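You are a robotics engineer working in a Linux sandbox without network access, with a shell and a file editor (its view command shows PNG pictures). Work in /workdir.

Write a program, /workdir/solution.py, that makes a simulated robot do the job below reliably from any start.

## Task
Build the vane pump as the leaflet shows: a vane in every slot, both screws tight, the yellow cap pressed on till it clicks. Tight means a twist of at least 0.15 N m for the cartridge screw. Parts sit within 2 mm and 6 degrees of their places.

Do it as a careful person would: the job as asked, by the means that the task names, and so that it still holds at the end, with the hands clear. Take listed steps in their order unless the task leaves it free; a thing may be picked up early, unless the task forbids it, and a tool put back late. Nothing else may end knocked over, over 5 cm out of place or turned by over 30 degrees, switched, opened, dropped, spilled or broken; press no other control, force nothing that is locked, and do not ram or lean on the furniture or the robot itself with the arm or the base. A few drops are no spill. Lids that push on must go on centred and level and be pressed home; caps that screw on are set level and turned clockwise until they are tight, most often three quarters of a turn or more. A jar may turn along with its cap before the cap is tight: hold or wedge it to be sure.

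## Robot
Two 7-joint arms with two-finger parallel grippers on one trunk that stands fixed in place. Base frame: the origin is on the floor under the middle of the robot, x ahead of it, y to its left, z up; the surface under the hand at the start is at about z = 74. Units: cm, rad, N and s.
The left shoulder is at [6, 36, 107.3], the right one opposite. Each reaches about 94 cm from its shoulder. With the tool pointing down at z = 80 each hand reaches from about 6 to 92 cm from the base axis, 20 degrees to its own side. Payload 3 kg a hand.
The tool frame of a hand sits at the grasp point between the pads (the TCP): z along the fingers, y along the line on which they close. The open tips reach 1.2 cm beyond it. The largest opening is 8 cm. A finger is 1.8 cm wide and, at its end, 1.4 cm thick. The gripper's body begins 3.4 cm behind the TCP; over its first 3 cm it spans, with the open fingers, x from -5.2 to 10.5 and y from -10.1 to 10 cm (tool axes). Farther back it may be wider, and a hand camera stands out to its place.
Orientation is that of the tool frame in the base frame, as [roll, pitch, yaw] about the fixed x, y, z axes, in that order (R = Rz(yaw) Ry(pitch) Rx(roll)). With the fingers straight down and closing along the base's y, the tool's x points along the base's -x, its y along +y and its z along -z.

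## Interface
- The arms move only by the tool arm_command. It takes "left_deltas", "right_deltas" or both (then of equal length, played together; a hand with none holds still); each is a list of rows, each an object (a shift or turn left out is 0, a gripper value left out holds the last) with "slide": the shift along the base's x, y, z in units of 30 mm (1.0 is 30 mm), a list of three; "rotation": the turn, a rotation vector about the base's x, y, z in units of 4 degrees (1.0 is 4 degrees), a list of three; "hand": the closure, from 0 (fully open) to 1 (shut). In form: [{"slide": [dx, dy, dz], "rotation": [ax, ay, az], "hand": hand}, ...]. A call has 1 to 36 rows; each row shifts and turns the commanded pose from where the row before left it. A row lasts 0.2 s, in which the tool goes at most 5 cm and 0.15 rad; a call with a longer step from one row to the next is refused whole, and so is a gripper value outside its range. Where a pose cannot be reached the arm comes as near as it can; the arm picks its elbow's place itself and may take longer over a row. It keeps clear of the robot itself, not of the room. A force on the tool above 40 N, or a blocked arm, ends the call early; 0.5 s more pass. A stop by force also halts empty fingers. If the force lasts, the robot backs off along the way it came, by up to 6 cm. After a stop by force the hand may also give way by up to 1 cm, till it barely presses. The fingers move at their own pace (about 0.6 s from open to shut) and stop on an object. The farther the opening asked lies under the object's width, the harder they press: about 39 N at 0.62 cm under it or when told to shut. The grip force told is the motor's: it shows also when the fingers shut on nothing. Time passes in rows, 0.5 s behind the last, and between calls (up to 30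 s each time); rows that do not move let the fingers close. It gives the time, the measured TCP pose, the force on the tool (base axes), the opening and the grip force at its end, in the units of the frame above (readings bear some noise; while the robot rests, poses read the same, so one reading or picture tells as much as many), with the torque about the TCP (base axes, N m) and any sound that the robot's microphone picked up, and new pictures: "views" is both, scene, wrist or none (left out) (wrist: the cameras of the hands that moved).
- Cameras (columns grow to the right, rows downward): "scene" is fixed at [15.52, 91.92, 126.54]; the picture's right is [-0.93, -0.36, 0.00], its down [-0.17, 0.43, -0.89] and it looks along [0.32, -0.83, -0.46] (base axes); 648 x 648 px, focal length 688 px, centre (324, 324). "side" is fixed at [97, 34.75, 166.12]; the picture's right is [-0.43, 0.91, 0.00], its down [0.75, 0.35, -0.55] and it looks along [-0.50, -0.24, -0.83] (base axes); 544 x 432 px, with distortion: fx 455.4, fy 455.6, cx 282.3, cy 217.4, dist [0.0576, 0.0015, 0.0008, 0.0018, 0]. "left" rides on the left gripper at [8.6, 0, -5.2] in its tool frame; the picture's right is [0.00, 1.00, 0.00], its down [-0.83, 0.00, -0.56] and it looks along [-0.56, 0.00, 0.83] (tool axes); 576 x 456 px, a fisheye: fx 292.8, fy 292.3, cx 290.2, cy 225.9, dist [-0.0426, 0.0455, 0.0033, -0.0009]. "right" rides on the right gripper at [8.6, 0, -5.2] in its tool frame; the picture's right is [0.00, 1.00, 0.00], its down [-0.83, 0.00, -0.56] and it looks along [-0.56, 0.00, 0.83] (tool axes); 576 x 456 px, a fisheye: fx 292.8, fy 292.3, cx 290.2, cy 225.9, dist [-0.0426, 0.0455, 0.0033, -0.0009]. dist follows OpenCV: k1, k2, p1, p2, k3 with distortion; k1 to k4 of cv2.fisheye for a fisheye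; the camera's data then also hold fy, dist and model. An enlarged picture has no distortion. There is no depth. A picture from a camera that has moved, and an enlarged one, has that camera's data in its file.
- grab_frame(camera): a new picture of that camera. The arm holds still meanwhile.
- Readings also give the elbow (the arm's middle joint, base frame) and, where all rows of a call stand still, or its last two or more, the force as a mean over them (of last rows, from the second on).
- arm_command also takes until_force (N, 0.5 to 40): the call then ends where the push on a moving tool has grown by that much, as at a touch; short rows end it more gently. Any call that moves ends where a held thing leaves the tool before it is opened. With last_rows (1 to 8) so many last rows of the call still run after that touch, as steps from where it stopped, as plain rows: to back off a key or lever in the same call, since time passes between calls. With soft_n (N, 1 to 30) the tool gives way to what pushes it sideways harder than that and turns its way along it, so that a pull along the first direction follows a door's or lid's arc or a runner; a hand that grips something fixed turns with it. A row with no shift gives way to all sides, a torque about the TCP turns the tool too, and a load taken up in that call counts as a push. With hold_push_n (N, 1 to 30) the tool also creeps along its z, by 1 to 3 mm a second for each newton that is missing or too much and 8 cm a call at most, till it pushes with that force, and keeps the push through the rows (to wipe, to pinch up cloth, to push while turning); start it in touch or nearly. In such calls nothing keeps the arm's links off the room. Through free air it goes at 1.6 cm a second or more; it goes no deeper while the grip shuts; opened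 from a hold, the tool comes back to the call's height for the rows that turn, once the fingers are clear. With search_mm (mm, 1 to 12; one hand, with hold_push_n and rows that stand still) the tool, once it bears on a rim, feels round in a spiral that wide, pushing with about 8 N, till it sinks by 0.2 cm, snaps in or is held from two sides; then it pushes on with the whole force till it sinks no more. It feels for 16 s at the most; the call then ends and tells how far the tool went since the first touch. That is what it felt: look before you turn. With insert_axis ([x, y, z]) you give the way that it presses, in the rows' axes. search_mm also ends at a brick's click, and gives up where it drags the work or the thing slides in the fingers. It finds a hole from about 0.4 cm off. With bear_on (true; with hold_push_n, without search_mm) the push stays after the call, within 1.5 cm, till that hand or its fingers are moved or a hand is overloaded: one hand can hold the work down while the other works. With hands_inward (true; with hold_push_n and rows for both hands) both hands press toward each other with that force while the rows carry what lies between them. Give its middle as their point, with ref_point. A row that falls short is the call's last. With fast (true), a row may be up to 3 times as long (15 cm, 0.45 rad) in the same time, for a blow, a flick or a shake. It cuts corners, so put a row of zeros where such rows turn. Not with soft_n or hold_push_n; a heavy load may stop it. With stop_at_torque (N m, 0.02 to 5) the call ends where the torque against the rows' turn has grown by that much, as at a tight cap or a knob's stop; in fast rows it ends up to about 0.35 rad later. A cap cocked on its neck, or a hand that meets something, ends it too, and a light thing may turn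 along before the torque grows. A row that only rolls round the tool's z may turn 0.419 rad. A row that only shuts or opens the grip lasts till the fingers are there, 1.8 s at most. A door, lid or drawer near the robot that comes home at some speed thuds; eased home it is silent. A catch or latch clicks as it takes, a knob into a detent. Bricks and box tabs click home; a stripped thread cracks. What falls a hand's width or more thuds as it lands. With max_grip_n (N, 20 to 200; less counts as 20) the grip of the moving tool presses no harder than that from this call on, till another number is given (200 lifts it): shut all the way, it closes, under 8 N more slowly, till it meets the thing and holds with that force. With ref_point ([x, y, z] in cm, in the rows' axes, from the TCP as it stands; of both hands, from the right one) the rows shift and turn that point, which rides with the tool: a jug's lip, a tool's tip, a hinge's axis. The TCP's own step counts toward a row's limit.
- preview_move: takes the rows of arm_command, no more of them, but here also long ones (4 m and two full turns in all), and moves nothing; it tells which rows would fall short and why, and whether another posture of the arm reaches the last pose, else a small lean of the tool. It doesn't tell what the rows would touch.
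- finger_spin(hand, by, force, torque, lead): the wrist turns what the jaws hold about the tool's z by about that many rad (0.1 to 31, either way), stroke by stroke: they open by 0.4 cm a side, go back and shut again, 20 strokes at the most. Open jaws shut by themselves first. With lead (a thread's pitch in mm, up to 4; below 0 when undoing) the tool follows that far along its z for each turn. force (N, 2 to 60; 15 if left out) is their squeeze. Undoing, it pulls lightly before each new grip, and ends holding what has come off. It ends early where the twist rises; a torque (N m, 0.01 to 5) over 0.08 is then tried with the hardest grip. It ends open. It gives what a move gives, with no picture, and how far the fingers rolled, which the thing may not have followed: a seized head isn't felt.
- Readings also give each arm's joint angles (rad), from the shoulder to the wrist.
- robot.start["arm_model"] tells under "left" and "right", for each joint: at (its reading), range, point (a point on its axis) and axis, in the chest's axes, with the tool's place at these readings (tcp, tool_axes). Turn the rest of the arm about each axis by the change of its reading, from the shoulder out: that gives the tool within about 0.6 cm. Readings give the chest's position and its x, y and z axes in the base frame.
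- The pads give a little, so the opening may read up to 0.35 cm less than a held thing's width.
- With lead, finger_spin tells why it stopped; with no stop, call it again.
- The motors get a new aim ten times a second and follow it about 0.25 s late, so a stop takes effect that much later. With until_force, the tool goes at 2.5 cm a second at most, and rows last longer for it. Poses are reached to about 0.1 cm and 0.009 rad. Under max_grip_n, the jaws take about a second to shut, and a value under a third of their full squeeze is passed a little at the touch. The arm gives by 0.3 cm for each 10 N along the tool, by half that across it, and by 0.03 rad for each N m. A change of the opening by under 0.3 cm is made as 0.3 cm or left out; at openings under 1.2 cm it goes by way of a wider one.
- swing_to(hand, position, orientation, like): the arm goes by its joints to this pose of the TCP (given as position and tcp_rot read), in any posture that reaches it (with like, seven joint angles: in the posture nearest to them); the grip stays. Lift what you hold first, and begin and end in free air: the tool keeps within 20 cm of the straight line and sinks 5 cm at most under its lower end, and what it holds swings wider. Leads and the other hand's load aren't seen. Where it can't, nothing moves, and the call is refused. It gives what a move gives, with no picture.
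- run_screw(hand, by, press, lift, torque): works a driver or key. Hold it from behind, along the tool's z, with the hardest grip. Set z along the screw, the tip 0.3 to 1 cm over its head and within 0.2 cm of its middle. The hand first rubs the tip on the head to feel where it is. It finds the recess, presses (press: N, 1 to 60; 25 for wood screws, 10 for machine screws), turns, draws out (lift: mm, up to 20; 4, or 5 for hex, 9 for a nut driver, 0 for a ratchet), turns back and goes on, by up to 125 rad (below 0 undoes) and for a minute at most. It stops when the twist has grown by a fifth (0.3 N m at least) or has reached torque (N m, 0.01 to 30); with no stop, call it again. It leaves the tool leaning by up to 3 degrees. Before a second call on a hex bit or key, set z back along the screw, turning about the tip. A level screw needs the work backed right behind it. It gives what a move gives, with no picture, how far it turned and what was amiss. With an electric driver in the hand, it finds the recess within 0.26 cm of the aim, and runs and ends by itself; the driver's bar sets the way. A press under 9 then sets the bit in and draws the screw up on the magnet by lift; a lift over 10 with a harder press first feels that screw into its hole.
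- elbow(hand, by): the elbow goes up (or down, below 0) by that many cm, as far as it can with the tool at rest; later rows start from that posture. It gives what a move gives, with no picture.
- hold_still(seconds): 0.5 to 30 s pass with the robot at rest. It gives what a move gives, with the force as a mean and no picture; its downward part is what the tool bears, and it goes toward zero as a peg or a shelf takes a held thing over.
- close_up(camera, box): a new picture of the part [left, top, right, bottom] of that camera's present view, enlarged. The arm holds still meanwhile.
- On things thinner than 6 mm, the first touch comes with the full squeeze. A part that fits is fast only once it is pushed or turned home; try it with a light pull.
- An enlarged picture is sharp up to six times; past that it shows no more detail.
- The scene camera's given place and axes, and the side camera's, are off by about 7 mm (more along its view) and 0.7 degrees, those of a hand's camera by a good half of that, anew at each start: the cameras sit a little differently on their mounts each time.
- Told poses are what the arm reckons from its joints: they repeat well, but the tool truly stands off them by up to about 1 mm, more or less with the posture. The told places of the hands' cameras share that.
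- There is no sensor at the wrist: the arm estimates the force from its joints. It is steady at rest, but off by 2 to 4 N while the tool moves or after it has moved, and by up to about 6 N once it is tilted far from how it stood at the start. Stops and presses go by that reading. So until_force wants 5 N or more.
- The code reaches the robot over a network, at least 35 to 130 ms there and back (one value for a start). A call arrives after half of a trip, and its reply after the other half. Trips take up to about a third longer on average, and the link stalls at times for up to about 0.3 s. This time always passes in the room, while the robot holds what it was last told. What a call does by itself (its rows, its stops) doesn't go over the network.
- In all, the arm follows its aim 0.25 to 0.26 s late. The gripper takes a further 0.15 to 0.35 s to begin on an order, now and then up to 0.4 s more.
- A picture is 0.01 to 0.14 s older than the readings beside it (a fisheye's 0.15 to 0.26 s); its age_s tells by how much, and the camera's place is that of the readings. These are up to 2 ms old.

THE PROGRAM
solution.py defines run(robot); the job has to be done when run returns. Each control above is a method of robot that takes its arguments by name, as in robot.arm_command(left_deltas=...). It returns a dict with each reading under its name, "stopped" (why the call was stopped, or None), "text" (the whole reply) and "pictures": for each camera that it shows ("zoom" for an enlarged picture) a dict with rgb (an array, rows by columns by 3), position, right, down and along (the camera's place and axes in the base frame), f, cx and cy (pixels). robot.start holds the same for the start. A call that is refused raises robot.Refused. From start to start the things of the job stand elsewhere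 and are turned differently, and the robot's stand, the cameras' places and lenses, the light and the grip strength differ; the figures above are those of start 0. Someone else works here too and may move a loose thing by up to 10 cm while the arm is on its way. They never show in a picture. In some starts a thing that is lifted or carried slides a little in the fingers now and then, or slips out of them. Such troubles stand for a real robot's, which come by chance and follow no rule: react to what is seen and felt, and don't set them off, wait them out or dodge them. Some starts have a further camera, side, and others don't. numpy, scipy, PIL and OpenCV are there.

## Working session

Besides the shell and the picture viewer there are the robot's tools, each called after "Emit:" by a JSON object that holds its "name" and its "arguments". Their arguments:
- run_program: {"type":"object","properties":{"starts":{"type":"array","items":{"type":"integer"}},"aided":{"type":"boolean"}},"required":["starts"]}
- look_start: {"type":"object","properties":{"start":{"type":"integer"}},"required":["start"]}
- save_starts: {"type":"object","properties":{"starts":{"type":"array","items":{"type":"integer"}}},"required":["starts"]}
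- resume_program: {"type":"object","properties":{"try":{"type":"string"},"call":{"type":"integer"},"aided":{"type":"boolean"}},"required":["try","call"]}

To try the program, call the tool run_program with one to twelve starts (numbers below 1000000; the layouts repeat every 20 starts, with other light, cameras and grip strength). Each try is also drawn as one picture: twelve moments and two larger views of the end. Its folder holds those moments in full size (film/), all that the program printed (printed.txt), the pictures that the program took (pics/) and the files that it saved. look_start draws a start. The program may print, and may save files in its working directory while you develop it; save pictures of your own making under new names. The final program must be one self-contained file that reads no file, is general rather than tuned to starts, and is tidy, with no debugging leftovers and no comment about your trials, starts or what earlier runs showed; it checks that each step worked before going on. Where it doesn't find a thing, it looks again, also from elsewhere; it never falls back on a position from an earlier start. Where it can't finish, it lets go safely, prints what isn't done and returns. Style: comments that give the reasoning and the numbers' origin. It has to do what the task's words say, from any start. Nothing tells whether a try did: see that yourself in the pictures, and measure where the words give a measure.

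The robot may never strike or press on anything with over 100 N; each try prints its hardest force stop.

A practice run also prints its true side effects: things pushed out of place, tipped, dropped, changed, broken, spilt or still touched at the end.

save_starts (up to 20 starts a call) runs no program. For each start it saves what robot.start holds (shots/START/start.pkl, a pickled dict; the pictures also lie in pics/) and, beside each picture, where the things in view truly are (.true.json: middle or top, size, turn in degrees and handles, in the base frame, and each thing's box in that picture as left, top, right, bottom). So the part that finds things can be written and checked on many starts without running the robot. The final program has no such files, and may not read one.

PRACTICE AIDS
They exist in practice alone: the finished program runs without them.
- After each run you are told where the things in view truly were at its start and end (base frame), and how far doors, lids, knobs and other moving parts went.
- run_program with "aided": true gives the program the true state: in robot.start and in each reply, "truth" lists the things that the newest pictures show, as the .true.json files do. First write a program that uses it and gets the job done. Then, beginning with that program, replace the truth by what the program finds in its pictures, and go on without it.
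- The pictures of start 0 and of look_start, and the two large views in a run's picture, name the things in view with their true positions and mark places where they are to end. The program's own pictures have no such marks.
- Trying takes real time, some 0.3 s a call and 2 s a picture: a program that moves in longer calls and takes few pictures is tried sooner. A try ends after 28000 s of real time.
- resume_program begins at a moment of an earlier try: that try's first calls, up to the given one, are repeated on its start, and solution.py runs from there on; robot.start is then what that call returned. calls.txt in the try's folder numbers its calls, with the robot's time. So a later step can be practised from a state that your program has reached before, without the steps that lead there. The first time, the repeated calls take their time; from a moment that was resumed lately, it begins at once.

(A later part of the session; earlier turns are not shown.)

```bash
cd /workdir && ls && ls -d tries/* 2>/dev/null | tail -20; cat st.sh; cat lg.sh; wc -l src/*.py
```

```text
dev
exp
last.sh
lg.sh
m1.png
m2.png
m3.png
mk.py
mk.sh
mont.py
pics
runs
see.py
shots
solution.py
src
src_v1
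st.sh
start0
summ.py
#!/bin/bash
# st.sh PREFIX [regex] : short log of runs
for r in runs/$1*; do echo "## $r"; grep -v '^\[[0-9]*\]    ' $r/out.txt | grep -E "${2:-TROUBLE|mount|CRASH|Error|END}" | cut -c1-${3:-170}; done
#!/bin/bash
# lg.sh PREFIX from to width : numbered log lines
cat runs/$1*/out.txt | grep '^\[' | sed -E "s/stopped in row ([0-9]+) \((left|right) hand\): the force on the tool changed by as.*/touch \1/; s/stopped in row [0-9]+ \((left|right) hand\): //; s/; the commanded pose is now.*//; s/ >>\['stops so far[^]]*\]//; s/ +/ /g; s/arm_ //; s/.until_force.: /uf/; s/ Tz=[-0-9.]*//; s/ g=[0-9.]*//" | awk -v a=${2:-0} -v b=${3:-99999} '{n=substr($1,2)+0; if(n>=a&&n<=b)print}' | uniq | cut -c1-${4:-200} | head -${5:-45}
   11 src/00_head.py
   79 src/10_geom.py
  152 src/20_shapes.py
  248 src/30_view.py
  161 src/40_survey.py
  149 src/50_arm.py
  208 src/60_parts.py
  226 src/70_bench.py
  153 src/75_hunt.py
  289 src/78_handle.py
  216 src/80_job.py
    9 src/90_run.py
 1901 total
```

```bash
cd /workdir && cat src/80_job.py
```

```text
# ---------------------------------------------------------------- the job

# before, after: how the pump looks before and after the part is put in
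# top:   what then shows of the part
# entry: how high over its seat the part first meets something that fits it closely
# free:  the highest that it may be let go, to drop the rest of the way in its guide
Step = namedtuple("Step", "before after top entry free")
STEPS = {
    "pin": Step(BODY, BODY, PIN_IN_HOLE, 1.1, 0.0),
    "ring": Step(BODY, PUMP_WITH_RING, RING, 2.7, 0.0),
    "rotor": Step(PUMP_WITH_RING, PUMP_WITH_ROTOR, ROTOR, 2.2, 1.6),
    "vane": Step(PUMP_WITH_ROTOR, PUMP_WITH_ROTOR, None, THICK, 1.5),
    "plate": Step(PUMP_WITH_RING, PUMP_WITH_PLATE, PLATE, 0.5, 0.0),
    "bush": Step(PUMP_WITH_PLATE, PUMP_WITH_PLATE, BUSH_TOP, 1.75, 1.0),
    "screw": Step(PUMP_CLOSED, PUMP_CLOSED, SCREW_HEAD, 3.0, 1.2),
    "cap": Step(PUMP_CLOSED, PUMP_CLOSED, CAP, 1.0, 0.0),
}
VANE_RADIUS = 2.1                 # of a vane's middle; at 2.04 it lies against the root of its slot
TRIES = 10                        # for each step


class Job(Handler):

    def __init__(self, robot):
        super().__init__(robot)
        # One screw's pull can ease the other, so each is gone over a second time.
        self.to_tighten = list(SCREW_ANGLES) * 2

    def part(self, name):
        """Of this name, one that has gone astray, else the one nearest to the pump."""
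        if not any(part.name == name for part in self.parts):
            self.parts.append(Part(name, standing(at_height(self.pump.p, TABLE))))
        return min((part for part in self.parts if part.name == name),
                   key=lambda part: (part.racked, apart(part.pose.p, self.pump.p)))

    # -------- looking at the pump

    def see_pump(self, arm, shape):
        """Measure the pump from where the hand is. Returns the picture and the pump's pose in it."""
        top = np.median(shape.edges[0][:, 2]) * UP
        view = arm.look(self.pump.out(top), 4.2 if shape is PUMP_WITH_ROTOR else 5.6)
        pose, merit = locate(view, shape, self.pump, 1.0, 0.1, 0.15)
        if merit < GOOD:
            return view, None
        self.pump = standing(at_height(pose.out(top), TABLE), pose.yaw)
        return view, pose

    def aim_at_pump(self, arm, shape):
        if self.see_pump(arm, shape)[1] is None:
            self.find_body(shape)
            raise Trouble("the pump wasn't where it had been")

    def is_seated(self, arm, name, seat):
        """Whether the part shows in its seat, from one side or, failing that, from another."""
        step = STEPS[name]
        for yaw in (arm.yaw(arm.aim), arm.azimuth(self.pump.p) - 0.8 * arm.sign, arm.azimuth(self.pump.p) + 0.8):
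            tool = Pose(at_height(self.pump.p - 1.5 * heading(yaw), TABLE + 13.5), tool_axes(yaw))
            if not arm.reaches(tool) or room_for(self.posts(), tool, 8) < 0:
                continue
            self.travel(arm, tool)
            view, pump = self.see_pump(arm, step.after)
            if pump is None or abs(pump.p[2] - TABLE) > 0.3 or pump.lean > 0.05:
                continue
            if name == "vane":
                # A vane's top is brighter than the rotor, an empty slot darker.
                top = Shape([placed(line((-0.4, 0, THICK), (0.45, 0, THICK), 12), seat)], SHAFT).seen(view, pump)[:, :3]
                lands = [polar(radius, angle, FACE + THICK) for angle in range(18, 360, 36) for radius in (2.0, 2.3)]
                vane, rotor = (np.median(view.sample(view.tone, pump.out(points)[None])) if len(points) else 0
                               for points in (top, lands))
                if vane > rotor:
                    return True
            else:
                # A loose screw leans and stands as high as its thread has met the hole's.
                play = 0.2 if name == "screw" else 0
                pose = refine(view, step.top, pump * seat, [play / 2, play / 2, play, 0, 0, 0]) if play else pump * seat
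                rise, merit = height_of(view, step.top, pose, np.arange(-0.3, 0.65, 0.05))
                if merit > 0.5 and rise < 0.18:
                    return True
        return False

    # -------- putting parts in

    def insert(self, seat):
        """Lower the load into its seat (given in the pump's frame) and let it go."""
        arm, part, _, width = self.load
        step = STEPS[part.name]
        for _ in range(3):
            tool = self.pump * seat * self.load.held.inverse()
            over = Pose(tool.p, tool_axes(arm.yaw(tool))).raised(TABLE + 10.5 - (self.pump * seat).p[2])
            # Held back from the pump, a wide part doesn't hide it.
            back = Pose(over.p - over.R[:, 0] * (5 if part.size() > 2 else 1), over.R)
            self.travel(arm, back if arm.reaches(back) and room_for(self.posts(), back, width) > 0 else over)
            self.aim_at_pump(arm, step.before)
            self.check_hold()
            tool, posts = self.pump * seat * self.load.held.inverse(), self.posts()
            lift = next((lift for lift in np.arange(0, step.free + 0.41, 0.1)
                         if room_for(posts, tool.raised(lift), let_go_at(width)) > 0), step.free)
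            self.travel(arm, Pose(at_height(tool.p, over.p[2]), tool.R))
            if self.lower(tool, step.entry, lift):
                if part.name == "vane":           # back against the root of the slot
                    arm.move(Pose(arm.aim.p - 0.08 * self.pump.R @ (seat.p * [1, 1, 0]) / VANE_RADIUS, arm.aim.R))
                return self.let_go()
            if arm.read("opening") < 0.1:
                break
            arm.move(arm.aim.raised(4), step=1.0)
        raise Trouble(f"the {part.name} didn't go in")

    def press(self, arm, point, force):
        """Push down on a point with the shut finger tips."""
        tool = Pose(point + TIP * UP, tool_axes(arm.yaw(arm.aim)))
        self.travel(arm, tool.raised(4), opening=0)
        arm.set_jaws(0)
        arm.move(tool.raised(-1.5), step=0.25, until_force=force)
        arm.move(tool.raised(4), step=1.5)

    def fit(self, name, seat):
        part = self.part(name)
        arm = self.nearer_arm(self.pump.p)
        # After a mishap at the pump it may have dropped into its seat.
        there = not part.known and apart(part.middle(), self.pump.out(seat.p)) < 1.5
        if not (there and self.is_seated(arm, name, seat)) or name == "cap":
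            turns = (0, PI) if part.kind.shape.period else ROUND_ABOUT
            goal = self.fetch(part, [self.pump * seat * standing((0, 0, 0), yaw) for yaw in turns], STEPS[name].free)
            arm = self.load.arm
            arm.heard = ""
            self.insert(self.pump.inverse() * goal)
            part.pose = self.pump * seat
            for force in (30, 38) if name == "cap" else ():
                if "snap" not in arm.heard or force == 30:
                    self.press(arm, part.pose.out(CAP_TALL * UP), force)
            if not self.is_seated(arm, name, seat):
                raise Trouble(f"the {name} doesn't show in its seat")
        self.parts.remove(part)
        self.fitted.append((name, seat))

    # -------- the screws

    def drive(self, degrees):
        """Turn one screw with the key till it is down on the plate and tight."""
        arm = self.load.arm
        for _ in range(10):
            head = polar(BOLT_CIRCLE, degrees, DECK + HEAD)
            R = tool_axes(arm.azimuth(self.pump.out(head)) + 0.5)
            self.travel(arm, Pose(self.pump.out(head) - R @ self.load.held.p, R).raised(3))
            self.aim_at_pump(arm, PUMP_CLOSED)
            self.check_hold()
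            tool = Pose(self.pump.out(head) - R @ self.load.held.p, R)
            # The tip lands on the head or in its socket, which is 0.5 cm deep, whatever the screw's height.
            arm.move(tool.raised(1.5), step=1.0)
            arm.settle(tool.raised(1.5), 0.06)
            if arm.move(tool.raised(-1.1), step=0.25, until_force=TOUCH - 2):
                raise Trouble("the key finds no screw")
            arm.move(Pose(at_height(tool.p, arm.aim.p[2] + 0.85), R))
            reply = arm.call("run_screw", hand=arm.side, by=60, press=10, lift=5, torque=0.4)
            arm.aim = arm.pose()
            tight, down = "twist" in (reply["stopped"] or ""), arm.aim.p[2] < tool.p[2] - 0.2
            if not arm.move(arm.aim.raised(2), step=1.0) or arm.read("opening") < 0.1:
                raise Trouble("the key didn't come out of the screw")
            if tight and down:
                return
        raise Trouble("the screw doesn't get tight")

    def tighten(self):
        key = self.part("key")
        if self.to_tighten:
            if not key.known:
                self.find(key)
            if key.racked and apart(key.pose.p, self.holder.p) < 2.5 and len(self.to_tighten) == 4:
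                self.holder = key.pose
            over = self.pump.out((DECK + HEAD) * UP)
            self.fetch(key, [standing(over, yaw) for yaw in ROUND_ABOUT])
        while self.to_tighten:
            self.drive(self.to_tighten[0])
            self.to_tighten.pop(0)
        # The key goes back into its holder, turned as it was.
        home = [self.holder * standing((0, 0, 0), yaw) for yaw in (0, 0.2, -0.2)]
        for _ in range(4):
            if self.load and self.plan_with_load(home):
                self.check_hold()
                self.set_down(self.plan_with_load(home))
            self.free_hands()
            self.find(key)
            if key.racked and apart(key.pose.p, self.holder.p) < 1.2:
                return
            self.fetch(key, home)
        raise Trouble("the key isn't back in its holder")

    # -------- all of it

    def steps(self):
        """The leaflet's steps, in its order: (what, method, arguments)."""
        seats = [("pin", standing(polar(BOLT_CIRCLE, a, FACE - 1.1))) for a in PIN_ANGLES]
        seats += [(name, standing(FACE * UP)) for name in ("ring", "rotor")]
        seats += [("vane", standing(polar(VANE_RADIUS, a, FACE), np.radians(a))) for a in range(0, 360, 36)]
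        seats += [("plate", standing((FACE + THICK) * UP)), ("bush", standing((FACE + 2 * THICK - 1.75) * UP))]
        seats += [("screw", standing(polar(BOLT_CIRCLE, a, FACE - 0.2))) for a in SCREW_ANGLES]
        steps = [("finding the parts", self.prepare, ())] + [(seat[0], self.fit, seat) for seat in seats]
        return steps + [("tightening", self.tighten, ()), ("cap", self.fit, ("cap", standing(7.5 * UP)))]

    def persist(self, method, arguments):
        """Do a step, and after each mishap clear the hands and begin it again. Returns whether it got done."""
        for _ in range(TRIES):
            try:
                self.free_hands()
                method(*arguments)
                return True
            except Trouble as trouble:
                print(f"once more: {trouble}")
        return False

    def finish(self):
        self.persist(lambda: None, ())
        for arm in self.arms:
            self.park(arm)
```

```bash
cd /workdir && cat src/78_handle.py
```

```text
# ---------------------------------------------------------------- taking things and setting them down

TOUCH = 8                         # N; the arm's force reading is off by up to 4 N in a move

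Pick = namedtuple("Pick", "cost arm part grip held")
Plan = namedtuple("Plan", "cost pick goal")


def effort(arm, tool):
    """A cost for a pose of the hand: low in the middle of the arm's ranges, infinite beyond them."""
    if not (tool.lean > PI - 0.9 and arm.reaches(tool) and arm.reaches(tool.raised(9))):
        return np.inf
    azimuth, stretch = arm.azimuth(tool.p), arm.stretch(tool)
    return (0.3 * abs(arm.yaw(tool) - azimuth) + 0.15 * max(stretch - 58, 0, 26 - stretch)
            + 2 * max(-arm.sign * azimuth - 0.8, 0))


def tightness(posts, tool, opening, slack=0.0):
    room = room_for(posts, tool, opening)
    return np.inf if room < -slack else 4 * max(0.6 - room, 0)


def hover(tool):
    """From here the camera sees what the hand is to take, past the fingers."""
    return Pose(tool.p + 6.5 * UP - 4 * tool.R[:, 2] * [1, 1, 0], tool.R)


class Handler(Finder):

    # -------- choosing

    def picks(self, part, posts, slack=0.0, askew=0.0):
        """The ways in which a hand can get at the part. With slack, they may seem that much too tight.
        With askew, the jaws come at that angle to it and turn it as they shut."""
        picks, taken = [], part.turned(askew) if askew else part
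        for grip in taken.grips():
            if askew:
                x, y, _ = grip.tool.into(part.pose.out(part.outline())).T
                grip = grip._replace(opening=min(2 * abs(y).max() + 0.6, 8), cost=grip.cost + 3 * abs(askew))
                if abs(x).min() > 0.9 and x.min() * x.max() > 0:
                    continue
            efforts = [effort(arm, grip.tool) if arm.reaches(hover(grip.tool)) else np.inf for arm in self.arms]
            tight = tightness(posts, grip.tool, grip.opening, slack) if min(efforts) < np.inf else np.inf
            if tight == np.inf or room_for(posts, hover(grip.tool), grip.opening) < 0:
                continue
            for arm, cost in zip(self.arms, efforts):
                for side, tool in part.failed:
                    alike = apart(tool.p, grip.tool.p) < 0.5 and abs(tool.R[:, 1] @ grip.tool.R[:, 1]) > 0.9
                    cost += 0.5 * (side == arm.side) + 2.5 * alike
                if cost < np.inf:
                    picks.append(Pick(cost + tight + grip.cost, arm, part, grip, grip.tool.inverse() * taken.pose))
        return picks

    def plan(self, picks, goals, posts, free=0.0):
        """The easiest pick and goal such that the part gets to the goal, or to `free` above it; or None."""
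        options = [Plan(pick.cost + effort(pick.arm, goal * pick.held.inverse()), pick, goal)
                   for pick in picks for goal in goals]
        best = None
        for cost, pick, goal in sorted(options, key=lambda option: option.cost):
            if cost >= (best.cost if best else np.inf):
                break
            cost += tightness(posts, (goal * pick.held.inverse()).raised(free), let_go_at(pick.grip.width))
            if cost < (best.cost if best else np.inf):
                best = Plan(cost, pick, goal)
        return best

    def perches(self, part, R, posts):
        """Poses in which the part can be left in orientation R, turned any way: the best places first."""
        rest = part.resting(R)
        if part.name == "key" and rest.lean < 0.4:
            places = [socket.p for socket in self.sockets("key")]
            rest = Pose(R=R)
        else:
            # Open ground, well in from the bench's edges, near the pump, in reach of both arms.
            room = cv2.distanceTransform(self.area.astype(np.uint8), cv2.DIST_L2, 3)[::12, ::12] * CELL
            places, room = MAP[::12, ::12][room > part.size() + 2], room[room > part.size() + 2]
            gaps = np.hypot(places[:, :1] - posts[:, 0], places[:, 1:2] - posts[:, 1]) - posts[:, 2]
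            free = (gaps + 4 * (posts[:, 3] < TABLE + 3)).min(axis=1)       # the palm passes over low things
            merit = (np.minimum(np.minimum(free, room + 5), 12)
                     - 0.12 * np.linalg.norm(places - self.pump.p, axis=1) - 0.3 * np.maximum(42 - places[:, 0], 0)
                     - 0.3 * np.maximum(np.hypot(places[:, 0] - 6, abs(places[:, 1]) + 36) - 72, 0))
            clear = gaps.min(axis=1) > part.size() + 1
            places = places[clear][np.argsort(-merit[clear])[:60]]
        return [[standing(place, yaw) * rest for yaw in np.arange(0, 2 * PI, PI / 4)] for place in places]

    def ways_up(self, part, posts):
        """(picks, orientation) for each way of turning a fallen part toward upright on the bench."""
        likes = [Part(part.name, pose, known="exactly", failed=part.failed) for pose in part.likenesses()]
        for rank in (0, 1):
            for like in likes:
                R = like.stood_up()[rank]
                goal = standing(TABLE * UP) * like.resting(R).raised(RACKED["key"][1] * (part.name == "key"))
                picks = [pick for pick in self.picks(like, posts)
                         if room_for(posts[:0], goal * pick.held.inverse(), 0) > 0
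                         and (goal * pick.held.inverse()).lean > PI - 0.9]
                if picks:
                    yield picks, R

    def cost_from(self, part, goals, posts, free):
        """The cost of the next move of a part that has been left in this pose."""
        if part.ready:
            part.pose = standing(part.pose.p, part.pose.yaw) if part.upright else part.pose
            plan = self.plan(self.picks(part, posts), goals[::len(goals) // 8 or 1], posts, free)
            return plan.cost if plan else np.inf
        return min((pick.cost for picks, _ in self.ways_up(part, posts) for pick in picks), default=np.inf)

    def ways_out(self, part, posts):
        """(picks, orientation) for moving a part on the bench, from the most useful way to the last resort."""
        if part.known == "exactly" and not part.ready:
            yield from self.ways_up(part, posts)
        yield self.picks(part, posts), part.pose.R
        for slack in (0, 0.5):
            angles = (0, 0.3, -0.3, 0.6, -0.6) if part.name in ACROSS and not part.racked else (0,)
            yield [pick for askew in angles for pick in self.picks(part, posts, slack, askew)], part.pose.R

    def plan_relay(self, part, goals, free):
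        """A pick and a place to leave the part that bring it nearer to a goal: stood up if it has fallen
        over, else as it is, where it is easier to get at or where the other hand can take it."""
        posts = self.posts(without=part)
        unsure = part.known == "roughly" or part.pose.lean > 2.6
        for picks, R in self.ways_out(part, posts):
            found = []
            for poses in self.perches(part, R, posts) if picks else ():
                plans = sorted(filter(None, (self.plan(picks, [pose], posts) for pose in poses)), key=lambda plan: plan.cost)
                for plan in plans[:1 if part.upright and not part.shape.period else None]:
                    cost = 0 if unsure else self.cost_from(Part(part.name, plan.goal, known="exactly"), goals, posts, free)
                    found += [plan._replace(cost=plan.cost + cost)] * int(cost < np.inf)
                if len(found) > 5:
                    break
            if found:
                return min(found, key=lambda plan: plan.cost)
        part.known = None
        part.failed.append((None, Pose(part.middle())))
        raise Trouble(f"no hand gets at the {part.name}")

    # -------- taking

    def take(self, pick):
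        """Grip the part and lift it."""
        arm, part, grip = pick.arm, pick.part, pick.grip
        rough, opening, tool = part.known == "roughly", grip.opening, grip.tool
        part.known = None
        part.failed.append((arm.side, grip.tool))
        self.travel(arm, hover(grip.tool), opening)
        if not rough:
            pose, merit = locate(arm.look(part.middle(), part.size() + 1), part.shape, part.pose, 0.8, 0.1)
            if merit < GOOD:
                raise Trouble(f"the {part.name} isn't where it was seen")
            tool = pose * part.pose.inverse() * tool
        part.pose = tool * pick.held
        arm.move(tool.raised(3.5))
        # What is thin and lies flat is reached only with the tips right down, so they feel for the floor.
        feel = rough or tool.out(hand_points(opening)[0])[:, 2].min() < part.bottom() + 0.12
        above = tool.raised(0.5 * feel)
        if arm.move(above, step=0.5, until_force=TOUCH):
            arm.settle(above, 0.06)
            if feel and not arm.move(tool.raised(-0.7), step=0.15, until_force=TOUCH - 2):
                part.pose = part.pose.raised(arm.pose().p[2] + 0.06 - tool.p[2])
        elif not rough:
            raise Trouble(f"the fingers met something at the {part.name}")
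        if feel:
            arm.move(arm.aim.raised(0.07))
        held = arm.pose().inverse() * part.pose
        held.p[1] = pick.held.p[1]                # shutting pushes it to the middle
        width = arm.set_jaws(0)
        sure = opening < grip.width + 1.21
        fits = abs(width - grip.width) < 0.25 if sure else 0.15 < width < opening - 0.3
        if fits and part.upright and not rough and part.size() > 2:
            # Had someone moved a large part meanwhile, the jaws could read the same on it.
            view = arm.look(part.middle(), part.size() + 1)
            fits = height_of(view, part.shape, arm.pose() * held, np.arange(-0.2, 0.25, 0.1))[1] > 0.33
        if not fits:
            arm.set_jaws(opening)
            raise Trouble(f"the jaws didn't close on the {part.name} as they should")
        self.parts.remove(part)
        self.load = Load(arm, part, held, width)
        if not arm.move(arm.aim.raised(4), step=1.0, until_force=25):
            if arm.set_jaws(0) > 0.1:             # fast to the bench, whatever it is
                self.let_go()
            raise Trouble(f"the {part.name} didn't come up")
        part.failed.clear()
        part.racked = False

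    def check_hold(self):
        """Look at the part in the fingers. If it has slid down in them, allow for that."""
        arm, part, held, _ = self.load
        if arm.read("opening") < 0.1:
            raise Trouble(f"the {part.name} has slipped out")
        part.pose = arm.pose() * held
        view = arm.look(part.middle(), part.size() + 1.2)
        rise, merit = height_of(view, part.shape, part.pose, np.arange(-0.9, 0.25, 0.05))
        if merit < GOOD:
            raise Trouble(f"the {part.name} has shifted in the fingers")
        if rise < -0.17:
            self.load = self.load._replace(held=arm.pose().inverse() * part.pose.raised(rise))

    def fetch(self, part, goals, free=0.0):
        """Take the part so that it can go to one of the goals, and return that goal."""
        for _ in range(6):
            if not part.known:
                self.find(part)
            posts = self.posts(without=part)
            plan = part.ready and self.plan(self.picks(part, posts), goals, posts, free)
            _, pick, goal = plan or self.plan_relay(part, goals, free)
            part.pose = pick.part.pose
            self.take(pick._replace(part=part))
            if plan:
                return goal
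            self.set_down(goal)
        raise Trouble(f"the {part.name} can't be brought into a good grip")

    # -------- setting down

    def let_go(self):
        """Open the jaws and draw the hand back. The part has to be looked at before it is taken again."""
        arm, part, held, width = self.load
        part.pose, part.known = arm.pose() * held, None
        arm.set_jaws(let_go_at(width))
        self.parts.append(part)
        self.load = None
        back = Pose(arm.aim.p - 3 * arm.aim.R[:, 2], arm.aim.R)
        arm.move(back, back.raised(3), step=1.5)

    def lower(self, tool, entry, lift):
        """Lower the load into something that fits it closely from `entry` over the tool's pose on,
        and down to `lift` over it. Returns whether it went in."""
        arm = self.load.arm
        if not arm.move(tool.raised(entry + 0.4), step=0.5, until_force=TOUCH):
            return False
        arm.settle(tool.raised(entry + 0.4))
        end = tool.raised(lift - 0.15 * (lift == 0))

        def caught():
            return arm.read("opening") > 0.1 and arm.pose().p[2] > tool.p[2] + lift + 0.25

        # Gently first; then firmly, which gets it past the chamfers; then feeling round for the hole.
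        arm.move(end, step=0.25, until_force=TOUCH)
        if caught():
            arm.move(end, step=0.25, until_force=2 * TOUCH)
        if caught():
            arm.move(Pose(at_height(end.p, arm.aim.p[2] + 0.2), end.R))
            arm.play([{}] * 3, hold_push_n=10, search_mm=4, insert_axis=[0, 0, -1])
            arm.aim = arm.pose()
        return arm.read("opening") > 0.1 and not caught()

    def set_down(self, goal):
        arm, part, held, _ = self.load
        tool = goal * held.inverse()
        part.racked = part.name == "key" and goal.lean < 0.4
        if part.racked:
            entry = (HOLDER_TOP if apart(goal.p, self.holder.p) < 1 else PIN_RACK_TOP) - RACKED["key"][1]
            self.travel(arm, tool.raised(entry + 2))
            if not self.lower(tool, entry, 0) and arm.pose().p[2] > tool.p[2] + entry - 1.0:
                raise Trouble("the key doesn't go into the hole")
        else:
            self.travel(arm, tool.raised(4))
            # A narrow part topples from the least drop, so it is lowered till it touches.
            if arm.move(tool.raised(0.4), step=0.5, until_force=TOUCH):
                arm.move(tool.raised(-1.5), step=0.15, until_force=TOUCH - 2)
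            if goal.lean > 0.4:                   # the tips may be on the bench, where they can't open
                arm.move(arm.aim.raised(0.1))
        self.let_go()

    def plan_with_load(self, goals):
        arm, part, held, width = self.load
        plan = self.plan([Pick(0, arm, part, Grip(None, width, None, 0), held)], goals, self.posts(), 0.1)
        return plan and plan.goal

    def free_hands(self):
        """After a mishap: note a part that has slipped out, or put down one that is still held."""
        if self.load and self.load.arm.set_jaws(0) < 0.1:
            arm, part, held, _ = self.load
            part.pose, part.racked, part.known = standing(at_height((arm.pose() * held).p, TABLE)) * part.rests()[0], False, None
            self.parts.append(part)
            self.load = None
        for arm in self.arms:
            if arm.aim.p[2] < TABLE + 12:
                arm.move(arm.aim.raised(6), step=1.5)
        if self.load:
            arm, part, held, _ = self.load
            rests = [Pose()] * (part.name == "key") + part.rests()
            for rest in rests:
                for poses in self.perches(part, rest.R, self.posts()):
                    goal = self.plan_with_load(poses)
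                    if goal:
                        return self.set_down(goal)
            raise Trouble(f"there is no place to put the {part.name}")
```

```bash
cd /workdir && ./st.sh 030_start27 '===|TROUBLE|DROP|take|set_down|found|CRASH|GAVE' 150 | tail -50; ./st.sh 030_start32 '===|TROUBLE|DROP|take|set_down|found|CRASH|GAVE' 150 | tail -50
```

```text
[1119] TROUBLE dev drop
[1134]  found screw exactly  [50.23  0.49 74.38] y-5.9 l86.1
[1134]  take screw exactly left cost 0.2 yaw -0.10 tilt 0.00 w 1.24
[1143]  set_down [42.62 -6.75 74.38] y-5.9 l86.1 tilt -0.00
[1157]  found screw exactly  [42.73 -6.75 74.38] y-5.1 l86.1
[1157]  take screw exactly right cost 1.0 yaw -0.09 tilt 0.75 w 1.24
[1205] TROUBLE the screw didn't go in
[1206]  set_down [52.31 -2.31 74.38] y-45.0 l86.1 tilt 0.75
[1218]  found screw exactly  [52.56 -2.44 74.38] y-45.7 l86.1
[1218]  take screw exactly right cost 2.8 yaw -0.80 tilt 0.75 w 1.24
[1239] === step 18 screw sim 1908.4 real 2431
[1245]  found screw exactly  [27.95 -9.6  74.38] y-93.1 l86.1
[1245]  take screw exactly right cost 2.3 yaw -0.05 tilt 0.00 w 4.70
[1257]  set_down [46.4  -5.22 74.38] y-48.1 l86.1 tilt -0.00
[1260] DROP carry screw [40.89 -7.78 81.81]
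[1260] TROUBLE dev drop
[1274]  found screw exactly  [35.6  -6.09 74.38] y-60.1 l86.1
[1274]  take screw exactly left cost 0.4 yaw -1.05 tilt 0.00 w 1.24
[1288]  set_down [45.69 -6.37 74.38] y-15.1 l86.1 tilt -0.00
[1302]  found screw exactly  [45.7  -6.36 74.38] y-14.9 l86.1
[1302]  take screw exactly right cost 1.0 yaw -0.26 tilt 0.75 w 1.24
[1323] === step 19 tightening sim 2033.2 real 2561
[1329]  found key exactly racked [ 42.99 -23.98  74.6 ] y90.1 l0.0
[1329]  take key exactly right cost 0.4 yaw 1.57 tilt 0.00 w 1.57
[1341] DROP lift key [ 43.   -23.97  87.86]
[1342] TROUBLE the key didn't come up
[1349]  found key exactly racked [ 42.99 -23.97  74.6 ] y89.6 l0.0
[1349]  take key exactly right cost 3.4 yaw 1.56 tilt 0.00 w 1.57
[1584]  set_down [ 42.99 -23.97  74.6 ] y78.2 l0.0 tilt 0.00
[1593] TROUBLE the key doesn't go into the hole
[1594]  set_down [ 42.99 -23.97  74.6 ] y0.0 l0.0 tilt 0.00
[1603] TROUBLE the key doesn't go into the hole
[1604]  set_down [ 42.99 -23.97  74.6 ] y0.0 l0.0 tilt 0.00
[1651]  found key roughly  [ 57.64 -21.11  74.33] y-65.1 l86.7
[1651]  take key roughly right cost 0.1 yaw 0.43 tilt 0.00 w 0.60
[1657]  set_down [58.53 -1.9  74.33] y-65.1 l86.7 tilt 0.00
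[1699]  found key roughly  [55.64 -7.81 74.33] y-156.2 l86.7
[1699]  take key roughly right cost 0.4 yaw 1.99 tilt 0.00 w 0.60
[1705] TROUBLE the jaws didn't close on the key as they should
[1743]  found key roughly  [55.66 -7.82 74.33] y-157.2 l86.7
[1743]  take key roughly right cost 1.4 yaw 1.97 tilt 0.00 w 0.60
[1751]  set_down [49.4  -5.94 74.33] y112.8 l86.7 tilt 0.00
[1853] TROUBLE the key is nowhere to be seen
[1949] TROUBLE the key is nowhere to be seen
[2045] TROUBLE the key is nowhere to be seen
[2141] TROUBLE the key is nowhere to be seen
[2237] TROUBLE the key is nowhere to be seen
[2333] TROUBLE the key is nowhere to be seen
[2333] GAVE UP
[2333] === END sim 4442.2 real 6205
[840]  set_down [64.82 -7.92 74.38] y-60.4 l86.1 tilt 0.00
[843] DROP carry screw [59.72 -9.31 81.73]
[843] TROUBLE dev drop
[857]  found screw exactly  [54.26 -9.86 74.38] y34.3 l86.1
[857]  take screw exactly right cost 1.0 yaw 0.60 tilt 0.00 w 0.72
[866]  set_down [67.65 -8.02 74.38] y-55.7 l86.1 tilt -0.00
[878]  found screw exactly  [67.72 -7.99 74.38] y-55.5 l86.1
[878]  take screw exactly right cost 2.4 yaw -0.97 tilt 0.75 w 1.24
[926] TROUBLE the screw didn't go in
[927]  set_down [64.31 -8.31 74.38] y-45.0 l86.1 tilt 0.75
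[938]  found screw exactly  [65.28 -9.85 74.38] y-40.3 l86.1
[938]  take screw exactly right cost 2.6 yaw -0.70 tilt 0.75 w 1.24
[960] === step 18 screw sim 1529.5 real 1888
[966]  found screw exactly  [ 54.38 -28.33  74.38] y-163.2 l86.1
[966]  take screw exactly left cost 3.4 yaw -2.85 tilt 0.75 w 1.24
[994] TROUBLE the screw has shifted in the fingers
[995]  set_down [ 68.39 -13.    74.38] y180.0 l86.1 tilt 0.75
[1009]  found screw exactly  [ 68.06 -12.92  74.38] y-178.8 l86.1
[1009]  take screw exactly right cost 0.1 yaw 0.02 tilt 0.00 w 1.24
[1019]  set_down [64.27 -8.34 74.38] y-43.8 l86.1 tilt -0.01
[1031]  found screw exactly  [64.25 -8.3  74.38] y-43.0 l86.1
[1031]  take screw exactly right cost 2.4 yaw -0.75 tilt 0.75 w 1.24
[1055] === step 19 tightening sim 1704.3 real 2145
[1061]  found key exactly racked [ 68.01 -34.02  74.6 ] y89.9 l0.0
[1061]  take key exactly right cost 0.5 yaw 1.57 tilt 0.00 w 1.57
[1073] DROP carry key [ 68.48 -21.96  91.5 ]
[1073] TROUBLE dev drop
[1113]  found key roughly  [ 79.57 -14.95  74.33] y-105.2 l86.7
[1113]  take key roughly right cost 1.1 yaw -0.27 tilt 0.00 w 0.60
[1119] TROUBLE the jaws didn't close on the key as they should
[1156]  found key roughly  [ 79.9  -14.3   74.33] y-103.0 l86.7
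[1156]  take key roughly right cost 1.6 yaw -0.23 tilt 0.00 w 0.60
[1162] TROUBLE the jaws didn't close on the key as they should
[1199]  found key roughly  [ 79.99 -14.14  74.33] y-102.4 l86.7
[1199]  take key roughly right cost 2.5 yaw -0.22 tilt 0.00 w 0.60
[1205] TROUBLE the jaws didn't close on the key as they should
[1242]  found key roughly  [ 80.1  -14.28  74.33] y-103.5 l86.7
[1242]  take key roughly right cost 5.2 yaw -0.24 tilt 0.00 w 0.60
[1248] TROUBLE the jaws didn't close on the key as they should
[1285]  found key roughly  [ 80.17 -14.22  74.33] y-103.3 l86.7
[1285]  take key roughly right cost 6.0 yaw -0.23 tilt 0.00 w 0.60
[1291] TROUBLE the jaws didn't close on the key as they should
[1328]  found key roughly  [ 80.21 -14.58  74.33] y-105.7 l86.7
[1328]  take key roughly right cost 8.7 yaw -0.27 tilt 0.00 w 0.60
[1334] TROUBLE the jaws didn't close on the key as they should
[1428] TROUBLE the key is nowhere to be seen
[1521] TROUBLE the key is nowhere to be seen
[1614] TROUBLE the key is nowhere to be seen
[1614] GAVE UP
[1614] === END sim 2459.4 real 2920
```

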